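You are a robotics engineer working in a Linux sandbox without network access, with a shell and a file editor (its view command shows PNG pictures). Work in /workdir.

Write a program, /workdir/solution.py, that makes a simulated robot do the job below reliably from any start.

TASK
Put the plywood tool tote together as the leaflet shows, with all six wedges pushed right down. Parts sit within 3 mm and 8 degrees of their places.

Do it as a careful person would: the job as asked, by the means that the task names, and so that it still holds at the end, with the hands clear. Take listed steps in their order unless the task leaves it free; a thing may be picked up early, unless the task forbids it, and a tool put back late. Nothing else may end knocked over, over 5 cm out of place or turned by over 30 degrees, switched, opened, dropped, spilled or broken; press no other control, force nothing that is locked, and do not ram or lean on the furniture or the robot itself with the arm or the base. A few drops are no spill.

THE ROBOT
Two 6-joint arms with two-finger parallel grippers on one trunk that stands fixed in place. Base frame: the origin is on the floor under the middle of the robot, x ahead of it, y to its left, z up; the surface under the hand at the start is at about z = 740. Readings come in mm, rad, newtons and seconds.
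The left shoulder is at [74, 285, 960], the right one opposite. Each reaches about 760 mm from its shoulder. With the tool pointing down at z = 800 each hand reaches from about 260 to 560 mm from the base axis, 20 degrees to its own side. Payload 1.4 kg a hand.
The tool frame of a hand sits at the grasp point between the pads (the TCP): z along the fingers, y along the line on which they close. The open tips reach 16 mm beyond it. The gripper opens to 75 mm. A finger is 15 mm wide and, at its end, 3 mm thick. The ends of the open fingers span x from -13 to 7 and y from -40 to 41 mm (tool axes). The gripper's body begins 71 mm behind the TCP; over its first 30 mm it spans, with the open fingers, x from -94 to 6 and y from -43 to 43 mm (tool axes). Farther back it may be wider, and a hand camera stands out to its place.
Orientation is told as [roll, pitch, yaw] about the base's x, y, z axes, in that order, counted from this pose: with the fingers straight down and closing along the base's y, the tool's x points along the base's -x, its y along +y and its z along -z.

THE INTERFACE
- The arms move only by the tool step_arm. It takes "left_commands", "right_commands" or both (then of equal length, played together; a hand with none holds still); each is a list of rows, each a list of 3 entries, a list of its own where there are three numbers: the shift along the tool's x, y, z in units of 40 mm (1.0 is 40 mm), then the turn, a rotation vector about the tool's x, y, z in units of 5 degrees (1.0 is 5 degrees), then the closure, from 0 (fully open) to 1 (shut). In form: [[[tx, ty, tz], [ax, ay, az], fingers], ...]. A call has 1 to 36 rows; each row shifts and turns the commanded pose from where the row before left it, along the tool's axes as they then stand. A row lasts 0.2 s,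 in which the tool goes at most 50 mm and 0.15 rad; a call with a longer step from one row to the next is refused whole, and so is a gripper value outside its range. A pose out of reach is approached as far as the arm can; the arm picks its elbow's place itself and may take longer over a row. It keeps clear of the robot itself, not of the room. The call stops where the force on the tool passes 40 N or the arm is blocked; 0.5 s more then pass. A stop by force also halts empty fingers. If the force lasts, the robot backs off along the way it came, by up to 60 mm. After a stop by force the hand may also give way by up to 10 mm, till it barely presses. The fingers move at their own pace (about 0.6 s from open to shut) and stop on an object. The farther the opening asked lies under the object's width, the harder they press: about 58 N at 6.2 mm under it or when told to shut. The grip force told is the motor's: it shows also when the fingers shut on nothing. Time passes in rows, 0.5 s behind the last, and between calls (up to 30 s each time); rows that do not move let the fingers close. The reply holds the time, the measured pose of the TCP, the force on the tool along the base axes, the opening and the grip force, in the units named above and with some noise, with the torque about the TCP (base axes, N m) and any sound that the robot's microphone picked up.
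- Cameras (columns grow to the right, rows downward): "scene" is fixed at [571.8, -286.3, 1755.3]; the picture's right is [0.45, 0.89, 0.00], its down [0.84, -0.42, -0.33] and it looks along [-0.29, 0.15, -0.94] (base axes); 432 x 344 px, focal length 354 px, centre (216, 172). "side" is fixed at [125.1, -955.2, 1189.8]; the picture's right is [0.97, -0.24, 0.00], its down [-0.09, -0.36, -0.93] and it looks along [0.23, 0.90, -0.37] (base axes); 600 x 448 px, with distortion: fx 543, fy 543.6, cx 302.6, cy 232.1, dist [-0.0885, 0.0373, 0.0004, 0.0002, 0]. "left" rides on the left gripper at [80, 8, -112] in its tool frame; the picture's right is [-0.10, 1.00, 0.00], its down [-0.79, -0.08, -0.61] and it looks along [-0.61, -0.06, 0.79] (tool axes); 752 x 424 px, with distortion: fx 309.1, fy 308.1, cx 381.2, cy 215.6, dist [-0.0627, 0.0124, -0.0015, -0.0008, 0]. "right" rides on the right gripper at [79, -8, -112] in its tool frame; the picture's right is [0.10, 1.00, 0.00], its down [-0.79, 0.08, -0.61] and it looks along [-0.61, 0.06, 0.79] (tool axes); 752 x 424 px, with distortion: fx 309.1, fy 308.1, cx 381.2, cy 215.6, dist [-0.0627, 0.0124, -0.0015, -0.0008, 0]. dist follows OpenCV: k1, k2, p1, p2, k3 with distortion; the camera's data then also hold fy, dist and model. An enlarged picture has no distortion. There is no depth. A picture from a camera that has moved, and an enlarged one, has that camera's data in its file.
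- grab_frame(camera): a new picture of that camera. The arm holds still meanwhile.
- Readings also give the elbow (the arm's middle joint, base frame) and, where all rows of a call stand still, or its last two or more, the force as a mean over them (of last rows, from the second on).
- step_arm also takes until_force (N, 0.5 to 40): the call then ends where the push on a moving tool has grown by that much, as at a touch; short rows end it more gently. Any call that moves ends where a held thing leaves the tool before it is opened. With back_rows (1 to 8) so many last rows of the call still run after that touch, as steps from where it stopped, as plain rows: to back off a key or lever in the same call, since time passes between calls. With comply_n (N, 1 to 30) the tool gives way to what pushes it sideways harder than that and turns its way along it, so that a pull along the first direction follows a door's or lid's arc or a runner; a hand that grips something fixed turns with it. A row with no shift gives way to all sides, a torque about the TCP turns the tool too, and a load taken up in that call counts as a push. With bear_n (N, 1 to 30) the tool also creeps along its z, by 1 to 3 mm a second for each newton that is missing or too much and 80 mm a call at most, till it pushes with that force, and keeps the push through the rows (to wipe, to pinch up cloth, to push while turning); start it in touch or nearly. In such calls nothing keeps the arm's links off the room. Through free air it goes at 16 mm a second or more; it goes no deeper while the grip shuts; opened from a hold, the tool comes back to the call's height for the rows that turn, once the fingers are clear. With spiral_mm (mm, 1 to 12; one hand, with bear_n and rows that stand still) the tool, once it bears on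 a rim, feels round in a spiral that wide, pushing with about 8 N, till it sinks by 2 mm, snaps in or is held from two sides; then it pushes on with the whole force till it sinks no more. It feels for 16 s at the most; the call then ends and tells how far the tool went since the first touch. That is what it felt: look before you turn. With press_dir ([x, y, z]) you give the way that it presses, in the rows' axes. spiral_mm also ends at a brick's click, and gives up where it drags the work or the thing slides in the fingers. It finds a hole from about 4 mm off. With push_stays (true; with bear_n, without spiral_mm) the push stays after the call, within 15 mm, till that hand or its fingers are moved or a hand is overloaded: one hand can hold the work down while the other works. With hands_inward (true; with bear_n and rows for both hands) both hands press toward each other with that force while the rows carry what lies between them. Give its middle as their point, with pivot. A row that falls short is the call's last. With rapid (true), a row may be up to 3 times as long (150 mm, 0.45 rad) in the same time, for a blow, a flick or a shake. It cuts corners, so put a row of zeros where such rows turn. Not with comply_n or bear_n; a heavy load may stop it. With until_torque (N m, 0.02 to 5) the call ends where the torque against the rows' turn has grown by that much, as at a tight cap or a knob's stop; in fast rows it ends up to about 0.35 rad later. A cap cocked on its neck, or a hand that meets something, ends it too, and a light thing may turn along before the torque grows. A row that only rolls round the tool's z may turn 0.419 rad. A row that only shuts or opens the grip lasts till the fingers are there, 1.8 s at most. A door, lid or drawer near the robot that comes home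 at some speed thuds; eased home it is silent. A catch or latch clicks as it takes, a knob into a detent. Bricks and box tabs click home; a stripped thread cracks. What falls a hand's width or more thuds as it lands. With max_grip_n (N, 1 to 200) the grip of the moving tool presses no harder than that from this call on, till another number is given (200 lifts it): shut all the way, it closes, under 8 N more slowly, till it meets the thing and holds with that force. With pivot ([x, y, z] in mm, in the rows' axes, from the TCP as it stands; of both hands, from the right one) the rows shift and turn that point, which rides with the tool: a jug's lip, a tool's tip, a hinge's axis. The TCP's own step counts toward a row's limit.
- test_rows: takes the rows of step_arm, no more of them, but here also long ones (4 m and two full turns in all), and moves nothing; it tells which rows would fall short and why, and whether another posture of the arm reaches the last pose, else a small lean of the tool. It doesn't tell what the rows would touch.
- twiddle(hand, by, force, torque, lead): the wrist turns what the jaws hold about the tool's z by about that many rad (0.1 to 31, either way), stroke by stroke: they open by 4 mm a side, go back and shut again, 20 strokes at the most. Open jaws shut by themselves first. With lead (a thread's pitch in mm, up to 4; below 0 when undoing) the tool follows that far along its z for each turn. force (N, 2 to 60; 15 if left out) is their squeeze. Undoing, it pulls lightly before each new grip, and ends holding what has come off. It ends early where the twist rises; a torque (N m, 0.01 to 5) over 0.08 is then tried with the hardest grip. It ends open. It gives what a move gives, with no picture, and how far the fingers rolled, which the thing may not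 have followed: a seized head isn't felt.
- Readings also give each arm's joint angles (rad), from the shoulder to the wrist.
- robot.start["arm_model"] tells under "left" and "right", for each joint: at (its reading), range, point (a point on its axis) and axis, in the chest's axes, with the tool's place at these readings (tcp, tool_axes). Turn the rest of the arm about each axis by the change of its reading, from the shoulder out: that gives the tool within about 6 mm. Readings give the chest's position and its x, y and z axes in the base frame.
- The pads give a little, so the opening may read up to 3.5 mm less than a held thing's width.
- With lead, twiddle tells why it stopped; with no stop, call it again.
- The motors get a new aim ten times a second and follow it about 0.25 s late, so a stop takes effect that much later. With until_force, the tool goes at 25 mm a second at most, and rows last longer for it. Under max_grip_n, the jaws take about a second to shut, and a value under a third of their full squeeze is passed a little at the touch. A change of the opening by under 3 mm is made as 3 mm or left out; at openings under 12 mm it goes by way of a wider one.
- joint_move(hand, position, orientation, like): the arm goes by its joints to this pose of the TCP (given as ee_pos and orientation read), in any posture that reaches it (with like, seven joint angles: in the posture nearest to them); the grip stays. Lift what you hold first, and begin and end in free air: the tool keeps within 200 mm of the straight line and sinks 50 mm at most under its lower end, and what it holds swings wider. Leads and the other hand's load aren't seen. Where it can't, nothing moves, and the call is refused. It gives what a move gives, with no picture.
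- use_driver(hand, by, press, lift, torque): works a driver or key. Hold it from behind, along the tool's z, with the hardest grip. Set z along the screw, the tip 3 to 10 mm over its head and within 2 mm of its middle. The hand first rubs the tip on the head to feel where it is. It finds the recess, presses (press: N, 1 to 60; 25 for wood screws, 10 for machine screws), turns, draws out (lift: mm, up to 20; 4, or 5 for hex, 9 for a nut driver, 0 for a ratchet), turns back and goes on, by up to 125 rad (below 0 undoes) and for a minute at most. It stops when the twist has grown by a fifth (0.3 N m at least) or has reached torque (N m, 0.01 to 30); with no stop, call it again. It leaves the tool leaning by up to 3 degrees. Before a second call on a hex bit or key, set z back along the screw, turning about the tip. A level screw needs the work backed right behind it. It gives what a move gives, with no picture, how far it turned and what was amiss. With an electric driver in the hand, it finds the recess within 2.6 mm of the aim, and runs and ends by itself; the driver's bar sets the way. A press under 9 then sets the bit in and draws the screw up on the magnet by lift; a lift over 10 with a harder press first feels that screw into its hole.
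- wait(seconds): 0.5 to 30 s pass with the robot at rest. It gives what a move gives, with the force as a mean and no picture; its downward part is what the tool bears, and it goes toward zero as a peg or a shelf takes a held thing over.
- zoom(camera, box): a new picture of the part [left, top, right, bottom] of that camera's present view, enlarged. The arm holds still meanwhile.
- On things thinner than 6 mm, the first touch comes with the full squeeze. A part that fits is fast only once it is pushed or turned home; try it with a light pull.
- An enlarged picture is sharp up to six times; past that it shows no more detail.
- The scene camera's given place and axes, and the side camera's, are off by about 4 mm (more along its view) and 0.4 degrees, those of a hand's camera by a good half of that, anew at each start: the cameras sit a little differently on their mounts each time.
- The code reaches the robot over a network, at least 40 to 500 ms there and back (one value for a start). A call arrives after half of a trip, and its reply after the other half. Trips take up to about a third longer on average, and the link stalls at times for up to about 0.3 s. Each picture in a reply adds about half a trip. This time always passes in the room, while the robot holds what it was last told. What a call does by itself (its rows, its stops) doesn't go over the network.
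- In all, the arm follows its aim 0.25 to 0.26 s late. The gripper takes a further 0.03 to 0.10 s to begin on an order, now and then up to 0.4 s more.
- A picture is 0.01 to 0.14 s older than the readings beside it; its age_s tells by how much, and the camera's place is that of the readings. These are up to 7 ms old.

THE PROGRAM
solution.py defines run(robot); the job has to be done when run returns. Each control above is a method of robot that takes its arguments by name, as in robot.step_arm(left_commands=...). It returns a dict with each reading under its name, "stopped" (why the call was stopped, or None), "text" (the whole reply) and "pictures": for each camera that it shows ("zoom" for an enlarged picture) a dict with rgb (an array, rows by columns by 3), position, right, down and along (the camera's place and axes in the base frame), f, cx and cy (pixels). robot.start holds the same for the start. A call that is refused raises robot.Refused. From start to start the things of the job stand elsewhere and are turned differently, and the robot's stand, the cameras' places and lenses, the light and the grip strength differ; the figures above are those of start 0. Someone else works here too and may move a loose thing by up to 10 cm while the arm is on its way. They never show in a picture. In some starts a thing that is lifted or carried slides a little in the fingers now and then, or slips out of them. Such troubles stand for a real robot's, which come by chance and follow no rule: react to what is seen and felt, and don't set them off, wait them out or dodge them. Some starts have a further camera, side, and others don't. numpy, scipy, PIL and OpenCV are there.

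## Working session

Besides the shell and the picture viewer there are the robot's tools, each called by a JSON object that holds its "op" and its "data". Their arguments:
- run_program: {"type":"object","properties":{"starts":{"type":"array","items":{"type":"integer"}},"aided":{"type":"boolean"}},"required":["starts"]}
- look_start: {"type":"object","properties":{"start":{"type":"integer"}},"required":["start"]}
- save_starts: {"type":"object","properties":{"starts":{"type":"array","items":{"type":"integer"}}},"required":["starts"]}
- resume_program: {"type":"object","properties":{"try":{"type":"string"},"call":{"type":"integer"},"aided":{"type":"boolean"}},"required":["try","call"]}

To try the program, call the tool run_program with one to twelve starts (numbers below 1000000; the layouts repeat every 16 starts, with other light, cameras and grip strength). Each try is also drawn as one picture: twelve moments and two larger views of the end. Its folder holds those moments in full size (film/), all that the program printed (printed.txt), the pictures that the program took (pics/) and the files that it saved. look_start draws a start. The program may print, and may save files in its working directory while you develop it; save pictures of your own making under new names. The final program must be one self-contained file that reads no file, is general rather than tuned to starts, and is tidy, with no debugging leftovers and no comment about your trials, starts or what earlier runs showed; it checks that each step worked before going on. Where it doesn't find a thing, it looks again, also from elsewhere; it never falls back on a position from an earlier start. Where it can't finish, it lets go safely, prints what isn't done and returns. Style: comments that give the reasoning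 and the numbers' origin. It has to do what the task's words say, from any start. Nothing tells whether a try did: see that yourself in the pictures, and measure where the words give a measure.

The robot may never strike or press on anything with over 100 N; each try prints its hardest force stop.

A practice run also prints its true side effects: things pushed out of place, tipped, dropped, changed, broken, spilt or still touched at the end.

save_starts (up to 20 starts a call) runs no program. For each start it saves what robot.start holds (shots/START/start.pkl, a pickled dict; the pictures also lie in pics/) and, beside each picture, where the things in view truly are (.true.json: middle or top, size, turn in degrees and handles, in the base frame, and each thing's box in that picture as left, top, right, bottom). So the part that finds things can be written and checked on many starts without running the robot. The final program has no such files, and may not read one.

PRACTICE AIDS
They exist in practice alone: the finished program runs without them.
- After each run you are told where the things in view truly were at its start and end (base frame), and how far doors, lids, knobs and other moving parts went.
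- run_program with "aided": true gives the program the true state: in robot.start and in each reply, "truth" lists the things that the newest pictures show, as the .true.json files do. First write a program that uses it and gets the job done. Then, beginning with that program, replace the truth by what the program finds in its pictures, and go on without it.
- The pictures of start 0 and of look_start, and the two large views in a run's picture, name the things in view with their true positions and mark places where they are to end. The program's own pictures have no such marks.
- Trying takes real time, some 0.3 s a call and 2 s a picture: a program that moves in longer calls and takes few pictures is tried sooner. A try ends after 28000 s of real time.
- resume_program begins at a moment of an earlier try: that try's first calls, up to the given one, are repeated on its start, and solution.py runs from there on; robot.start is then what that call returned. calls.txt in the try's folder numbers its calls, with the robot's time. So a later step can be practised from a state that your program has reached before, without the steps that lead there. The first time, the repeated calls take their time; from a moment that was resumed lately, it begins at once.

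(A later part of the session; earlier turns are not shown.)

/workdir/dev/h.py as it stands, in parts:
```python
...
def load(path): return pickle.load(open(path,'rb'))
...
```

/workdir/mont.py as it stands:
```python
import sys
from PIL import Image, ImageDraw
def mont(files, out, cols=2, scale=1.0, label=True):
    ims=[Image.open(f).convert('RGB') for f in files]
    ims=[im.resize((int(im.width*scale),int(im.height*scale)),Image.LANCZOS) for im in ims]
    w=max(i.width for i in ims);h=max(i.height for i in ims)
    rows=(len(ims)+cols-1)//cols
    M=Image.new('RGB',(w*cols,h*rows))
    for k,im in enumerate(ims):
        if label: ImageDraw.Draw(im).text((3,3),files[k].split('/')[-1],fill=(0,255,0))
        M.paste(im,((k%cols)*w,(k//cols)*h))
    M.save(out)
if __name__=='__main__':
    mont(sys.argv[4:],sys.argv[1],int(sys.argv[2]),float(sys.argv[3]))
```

View /workdir/start0/pics/000_scene.png

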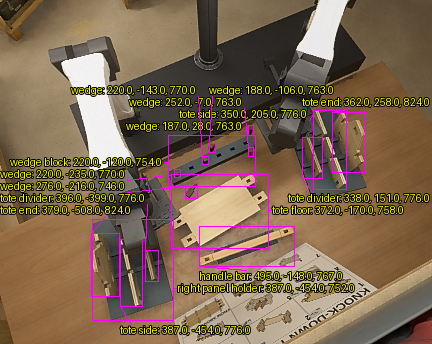

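View /workdir/start0/pics/000_side.png

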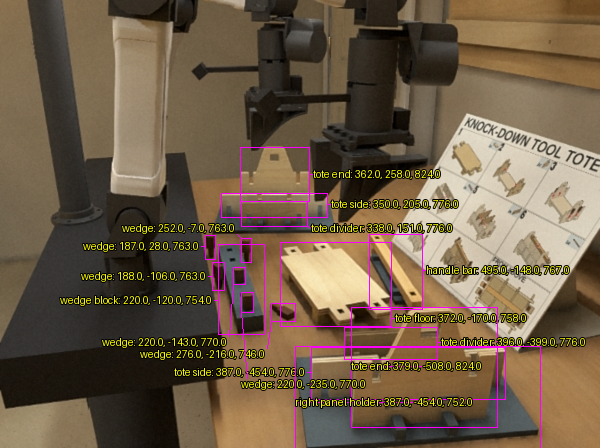

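```bash
cd /workdir; ls runs/014_start3 | head -80; cut -c1-200 runs/014_start3/log.txt | tail -30; cat runs/014_start3/calls.txt | tail -5 | cut -c1-200
```

```text
calls.pkl
calls.txt
f0004_1.pkl
f0004_2.pkl
f0005_3.pkl
f0005_4.pkl
f0006_5.pkl
f0006_6.pkl
f0007_7.pkl
f0007_8.pkl
f0008_9.pkl
f0009_0.pkl
f0010_1.pkl
f0011_2.pkl
f0011_3.pkl
f0011_4.pkl
f0020_5.pkl
f0024_6.pkl
film
film.png
log.txt
o0004_1.jpg
o0004_2.jpg
o0005_3.jpg
o0005_4.jpg
o0006_5.jpg
o0006_6.jpg
o0007_7.jpg
o0007_8.jpg
o0008_9.jpg
o0009_0.jpg
o0010_1.jpg
o0011_2.jpg
o0011_3.jpg
o0011_4.jpg
o0020_5.jpg
o0024_6.jpg
p0003.pkl
p0004.pkl
p0005.pkl
p0006.pkl
p0007.pkl
p0008.pkl
p0009.pkl
p0010.pkl
p0011.pkl
p0012.pkl
p0013.pkl
p0014.pkl
p0015.pkl
p0016.pkl
p0017.pkl
p0018.pkl
p0020.pkl
p0021.pkl
p0022.pkl
p0024.pkl
pics
printed.txt
solution.py
survey.pkl
[  15    8.3]      guess [225.  78. 789.] [0. 0. 1.] False 269 19.3 (67, 0.8507462686567164) True
[  15    8.3]      guess [223.  80. 789.] [0. 0. 1.] False 255 9.2 (65, 0.47692307692307695) False
[  15    8.3]      guess [218.  74. 774.] [1. 0. 0.] False 399 8.7 (79, 0.34177215189873417) False
[  15    8.3]      guess [222.  73. 774.] [-1.   0.2  0. ] False 374 9.4 (76, 0.3684210526315789) False
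[  15    8.3]      guess [216.  74. 776.] [ 1.  -0.1  0. ] False 454 12.1 (74, 0.581081081081081) True
[  15    8.3]      guess [223.  76. 776.] [-1. -0.  0.] False 411 10.1 (77, 0.44155844155844154) False
[  16    8.3]      guess [231. 121. 768.] [-0. -0.  1.] True 274 0.3 (1, 1.0) False
[  16    8.3]      guess [225. 123. 789.] [0. 0. 1.] False 275 0.0 (0, 0.0) False
[  16    8.3]      guess [225. 123. 789.] [0. 0. 1.] False 269 0.3 (11, 0.0) False
[  16    8.3]      guess [242. 122. 774.] [-1.  -0.2  0. ] False 276 0.0 (0, 0.0) False
[  16    8.3]      guess [217. 121. 774.] [ 1. -0.  0.] False 275 0.8 (2, 1.0) False
[  16    8.3]      guess [216. 119. 776.] [ 1. -0.  0.] False 272 0.8 (2, 1.0) False
[  16    8.3]      guess [229. 120. 776.] [-1.  0.  0.] False 271 0.0 (0, 0.0) False
[  17    8.3]      guess [199.  77. 761.] [0. 0. 1.] False 178 11.3 (34, 0.9705882352941176) True
[  17    8.3]      guess [198.  77. 761.] [0. 0. 1.] False 149 4.5 (27, 0.6296296296296297) True
[  20   21.2]   fit 0020_5 left 0.2s lefthand:[10.8,4.0,10.0][-0.8,-1.1,2.0] | floor195/0.88 block131/0.83 rest53/0.91 bar122/0.97 holde69/0.99 end16/0.94 side11/0.91 divid39/0.69 wedge44/1.00 wedge53
[  21   21.2]      guess [231. 120. 768.] [ 0. -0.  1.] True 436 19.0 (56, 0.9642857142857143) True
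[  21   21.2]      guess [227. 129. 789.] [0. 0. 1.] False 432 12.1 (67, 0.4925373134328358) False
[  21   21.2]      guess [227. 130. 789.] [0. 0. 1.] False 399 12.0 (67, 0.5373134328358209) True
[  21   21.2]      guess [233. 134. 774.] [-0. -1.  0.] False 430 11.1 (79, 0.3291139240506329) False
[  21   21.2]      guess [221. 128. 774.] [ 0.8 -0.6  0. ] False 310 7.0 (78, 0.19230769230769232) False
[  21   21.2]      guess [235. 136. 776.] [-0.3 -1.   0. ] False 370 6.5 (74, 0.20270270270270271) False
[  21   21.2]      guess [229. 127. 776.] [-0.5  0.8  0. ] False 315 7.4 (71, 0.29577464788732394) False
[  22   21.2]      guess [200. 168. 761.] [0. 0. 1.] False 242 15.5 (43, 0.9767441860465116) True
[  22   21.2]      guess [202. 167. 761.] [0. 0. 1.] False 223 11.9 (54, 0.7222222222222222) True
[  22   21.2]      guess [219. 177. 774.] [-0.8 -0.5  0. ] False 170 7.9 (73, 0.273972602739726) False
[  22   21.2]      guess [212. 174. 774.] [0.7 0.7 0. ] False 113 8.0 (68, 0.3382352941176471) False
[  22   21.2]      guess [217. 179. 776.] [-0.8 -0.6  0. ] False 169 5.8 (69, 0.21739130434782608) False
[  22   21.2]      guess [212. 174. 776.] [0.7 0.7 0. ] False 140 6.5 (68, 0.2647058823529412) False
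[  24   27.2]   fit 0024_6 right 0.3s rest:[-0.4,-1.2,0.0][0.0,0.0,0.2] righthand:[9.5,-2.1,-2.2][-2.1,0.3,0.6] | floor283/0.83 block160/0.89 rest19/0.79 bar63/0.98 holde108/0.89 divid32/1.00 holde75/
20 21.5 s grab_frame
21 22.1 s zoom
22 22.7 s zoom
23 27.2 s step_arm
24 27.4 s grab_frame
```

```bash
cd /workdir; ls tmp pics | head -120; python3 -c "
import json,glob
for f in sorted(glob.glob('shots/2/pics/*.true.json'))[:1]:
    d=json.load(open(f)); print(d.keys())
    for t in d['things']:
        if 'divider' in t['name'] or 'side' in t['name'] or 'end' in t['name']: print(t)
"
```

```text
pics:

tmp:
a.txt
a00_side.png
a01_sidez.png
a02_side.png
a03_sidez.png
a04_right.png
a05_side.png
a06_sidez.png
a07_side.png
a08_sidez.png
a09_right.png
a10_side.png
a11_sidez.png
a12_right.png
a13_rightz.png
a14_rightz.png
a15_rightz.png
a16_right.png
a17_rightz.png
a18_rightz.png
a19_rightz.png
a20_rightz.png
a21_right.png
a22_rightz.png
a23_rightz.png
a24_rightz.png
a25_right.png
a26_rightz.png
b.txt
b00_side.png
b01_sidez.png
b02_sidez.png
b03_sidez.png
b04_sidez.png
b05_sidez.png
b06_sidez.png
b07_sidez.png
b08_sidez.png
b09_sidez.png
b10_scene.png
b11_scenez.png
b12_scenez.png
b13_scenez.png
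b14_scenez.png
b15_scenez.png
b16_right.png
b17_rightz.png
b18_rightz.png
b19_rightz.png
b20_rightz.png
b21_left.png
b22_leftz.png
b23_leftz.png
b24_leftz.png
b25_leftz.png
b26_left.png
b27_leftz.png
handfit.pkl
m1.png
m2.png
o1.png
o2.png
wave.pkl
dict_keys(['time_s', 'things'])
{'name': 'tote end', 'centre': [517.0, 422.0, 824.0], 'size': [160.0, 9.0, 150.0], 'yaw': 1.0, 'tilt': 0, 'foot_top_z': [749.0, 899.0], 'box': [548, 140, 644, 294]}
{'name': 'tote side', 'centre': [518.0, 367.0, 776.0], 'size': [242.0, 9.0, 54.0], 'yaw': 1.0, 'tilt': 0, 'foot_top_z': [749.0, 803.0], 'box': [513, 114, 550, 230]}
{'name': 'tote divider', 'centre': [520.0, 312.0, 776.0], 'size': [144.0, 9.0, 54.0], 'yaw': 1.0, 'tilt': 0, 'foot_top_z': [749.0, 803.0], 'box': [473, 162, 494, 195]}
{'name': 'tote end', 'centre': [514.0, -370.0, 824.0], 'size': [160.0, 9.0, 150.0], 'yaw': -1.0, 'tilt': 0, 'foot_top_z': [749.0, 899.0], 'box': [-9, 255, 73, 352]}
{'name': 'tote side', 'centre': [515.0, -315.0, 776.0], 'size': [242.0, 9.0, 54.0], 'yaw': -1.0, 'tilt': 0, 'foot_top_z': [749.0, 803.0], 'box': [-9, 202, 120, 343]}
{'name': 'tote divider', 'centre': [515.0, -260.0, 776.0], 'size': [144.0, 9.0, 54.0], 'yaw': -1.0, 'tilt': 0, 'foot_top_z': [749.0, 803.0], 'box': [29, 226, 130, 322]}
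```

```bash
cd /workdir; python3 mont.py tmp/m1.png 6 0.33 tmp/a1[3-9]*.png tmp/a2*.png tmp/b1[6-9]*.png tmp/b2*.png; find . -name "*.png" -path "*look*" | head; ls start0 start0/*
```

```text
start0:
pics

start0/pics:
000_left.json
000_left.png
000_right.json
000_right.png
000_scene.json
000_scene.png
000_side.json
000_side.png
```

View /workdir/tmp/m1.png

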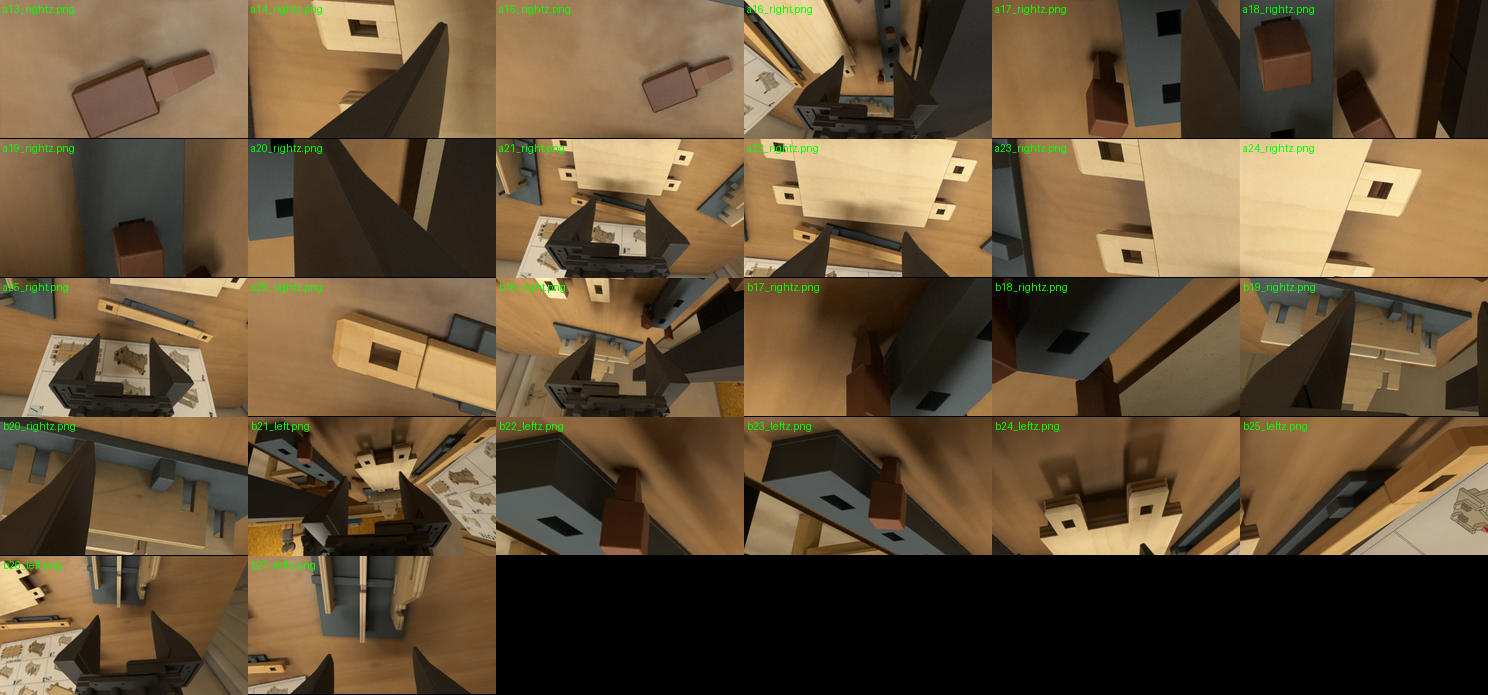

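```bash
cd /workdir; python3 mont.py tmp/m1.png 5 0.5 tmp/a0[0-8]*.png tmp/b0*.png tmp/b1[0-5]*.png
```

```text
(no output)
```

View /workdir/tmp/m1.png

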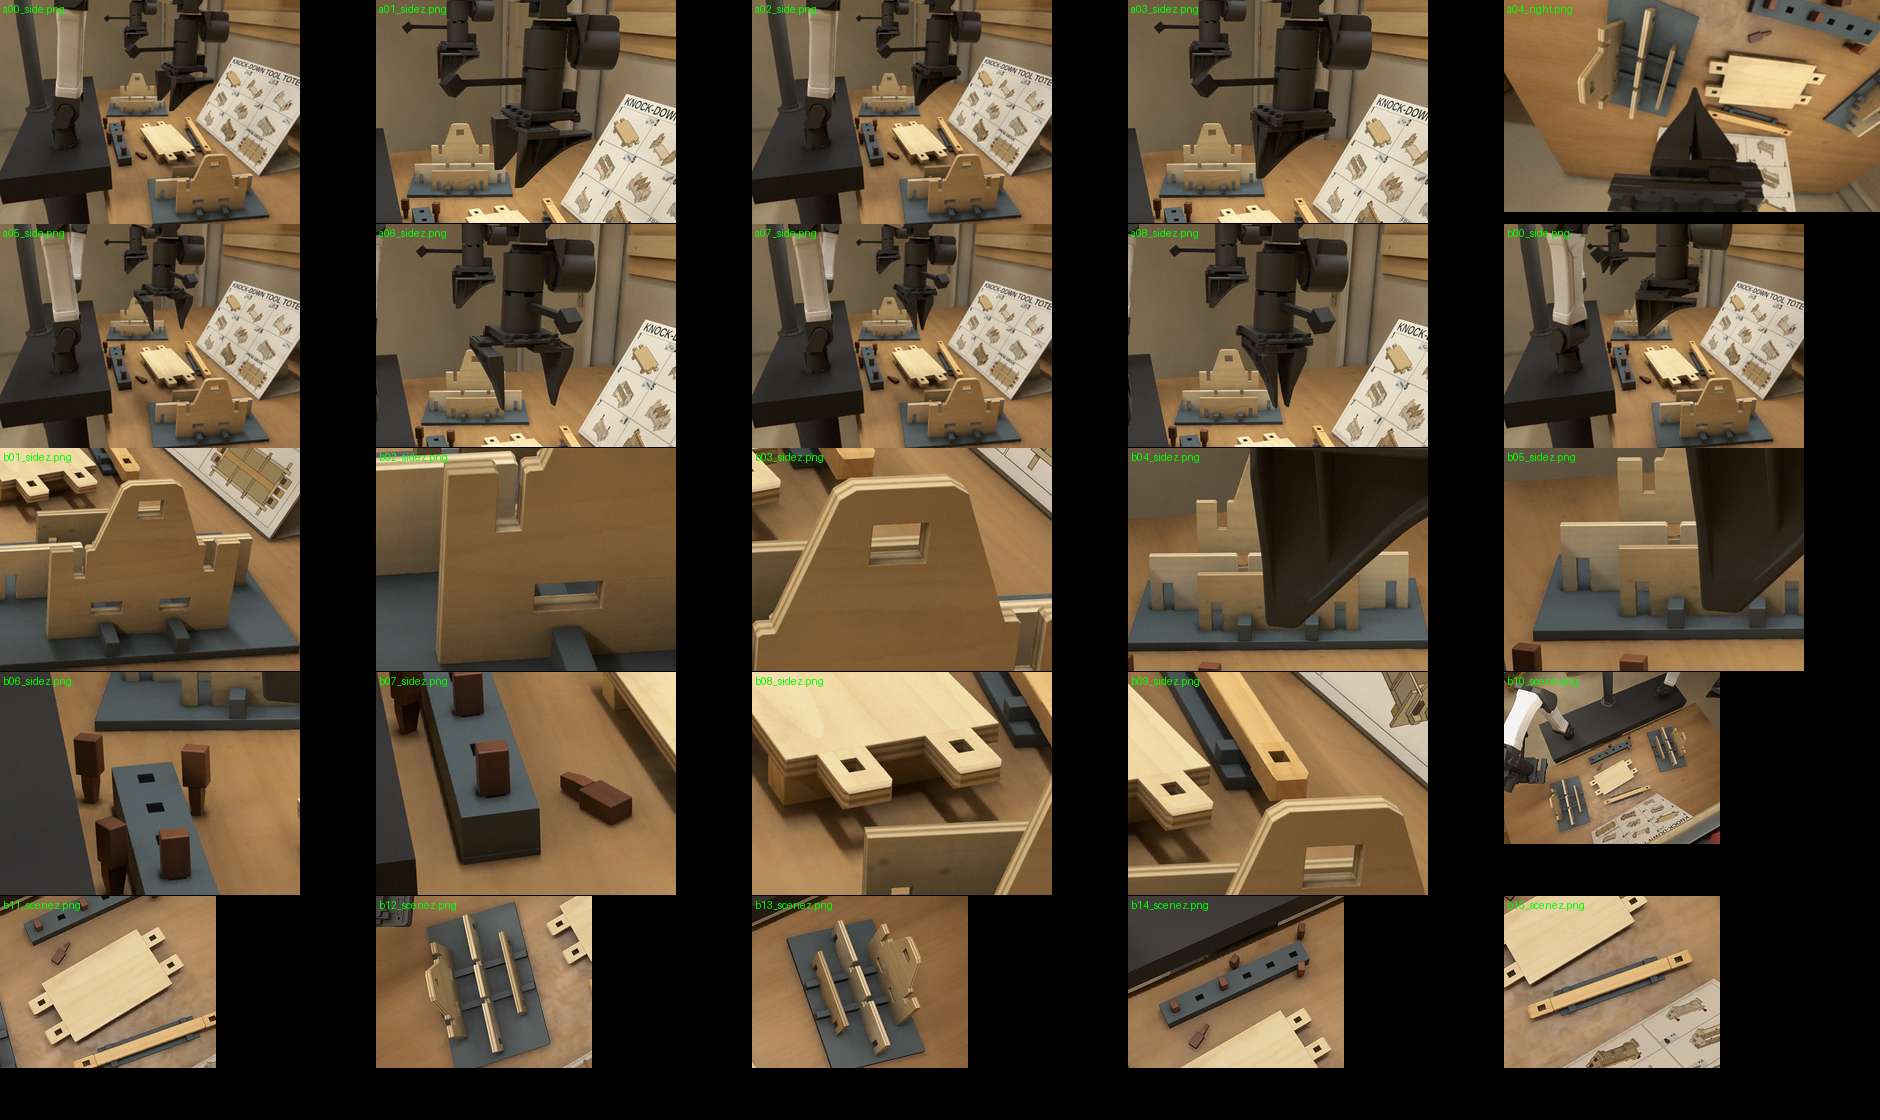

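```bash
cd /workdir; ls runs/002_start0/pics runs/003_start0/pics runs/004_start0/pics | tr '\n' ' '; python3 mont.py tmp/m1.png 4 0.7 $(ls runs/002_start0/pics/*.png | head -12)
```

```text
runs/002_start0/pics: 000_left.json 000_left.png 000_right.json 000_right.png 000_scene.json 000_scene.png 000_side.json 000_side.png 001_zoom.json 001_zoom.png 002_zoom.json 002_zoom.png 003_zoom.json 003_zoom.png 004_zoom.json 004_zoom.png 005_zoom.json 005_zoom.png 006_zoom.json 006_zoom.png 007_zoom.json 007_zoom.png 008_zoom.json 008_zoom.png 009_zoom.json 009_zoom.png  runs/003_start0/pics: 000_left.json 000_left.png 000_right.json 000_right.png 000_scene.json 000_scene.png 000_side.json 000_side.png 101_right.json 101_right.png  runs/004_start0/pics: 000_left.json 000_left.png 000_right.json 000_right.png 000_scene.json 000_scene.png 000_side.json 000_side.png 002_side.json 002_side.png 003_zoom.json 003_zoom.png 006_side.json 006_side.png 007_zoom.json 007_zoom.png 008_right.json 008_right.png 012_side.json 012_side.png 013_zoom.json 013_zoom.png 015_side.json 015_side.png 016_zoom.json 016_zoom.png 017_right.json 017_right.png 022_side.json 022_side.png 023_zoom.json 023_zoom.png 028_right.json 028_right.png 029_zoom.json 029_zoom.png 030_zoom.json 030_zoom.png 031_zoom.json 031_zoom.png 034_right.json 034_right.png 035_zoom.json 035_zoom.png 036_zoom.json 036_zoom.png 037_zoom.json 037_zoom.png 038_zoom.json 038_zoom.png 040_right.json 040_right.png 041_zoom.json 041_zoom.png 042_zoom.json 042_zoom.png 044_zoom.json 044_zoom.png 046_right.json 046_right.png 047_zoom.json 047_zoom.png 
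```

View /workdir/tmp/m1.png

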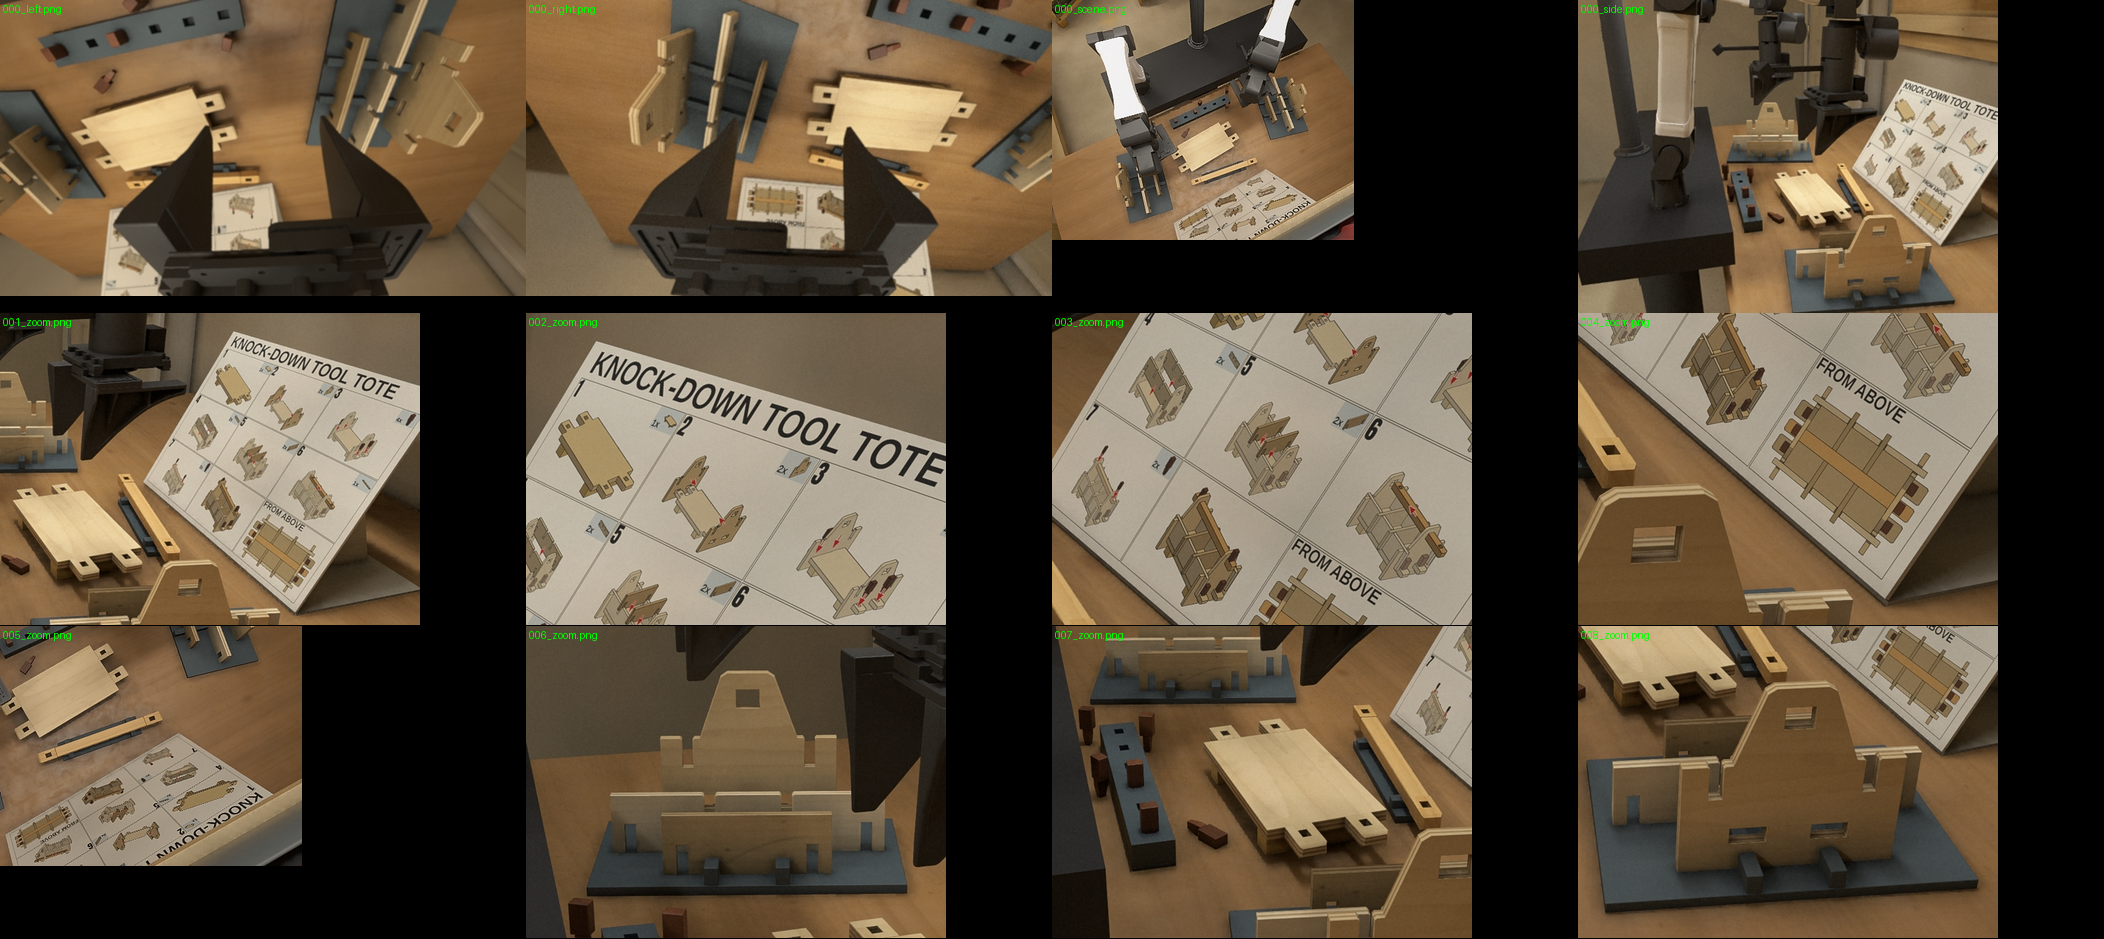

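```bash
cd /workdir; python3 -c "
from PIL import Image
a=Image.open('runs/002_start0/pics/003_zoom.png').crop((100,220,330,430)).resize((805,735),Image.LANCZOS)
b=Image.open('runs/002_start0/pics/006_zoom.png').crop((90,180,540,400)).resize((1125,550),Image.LANCZOS)
M=Image.new('RGB',(1930,735));M.paste(a,(0,0));M.paste(b,(805,0));M.save('tmp/m1.png')"
```

```text
(no output)
```

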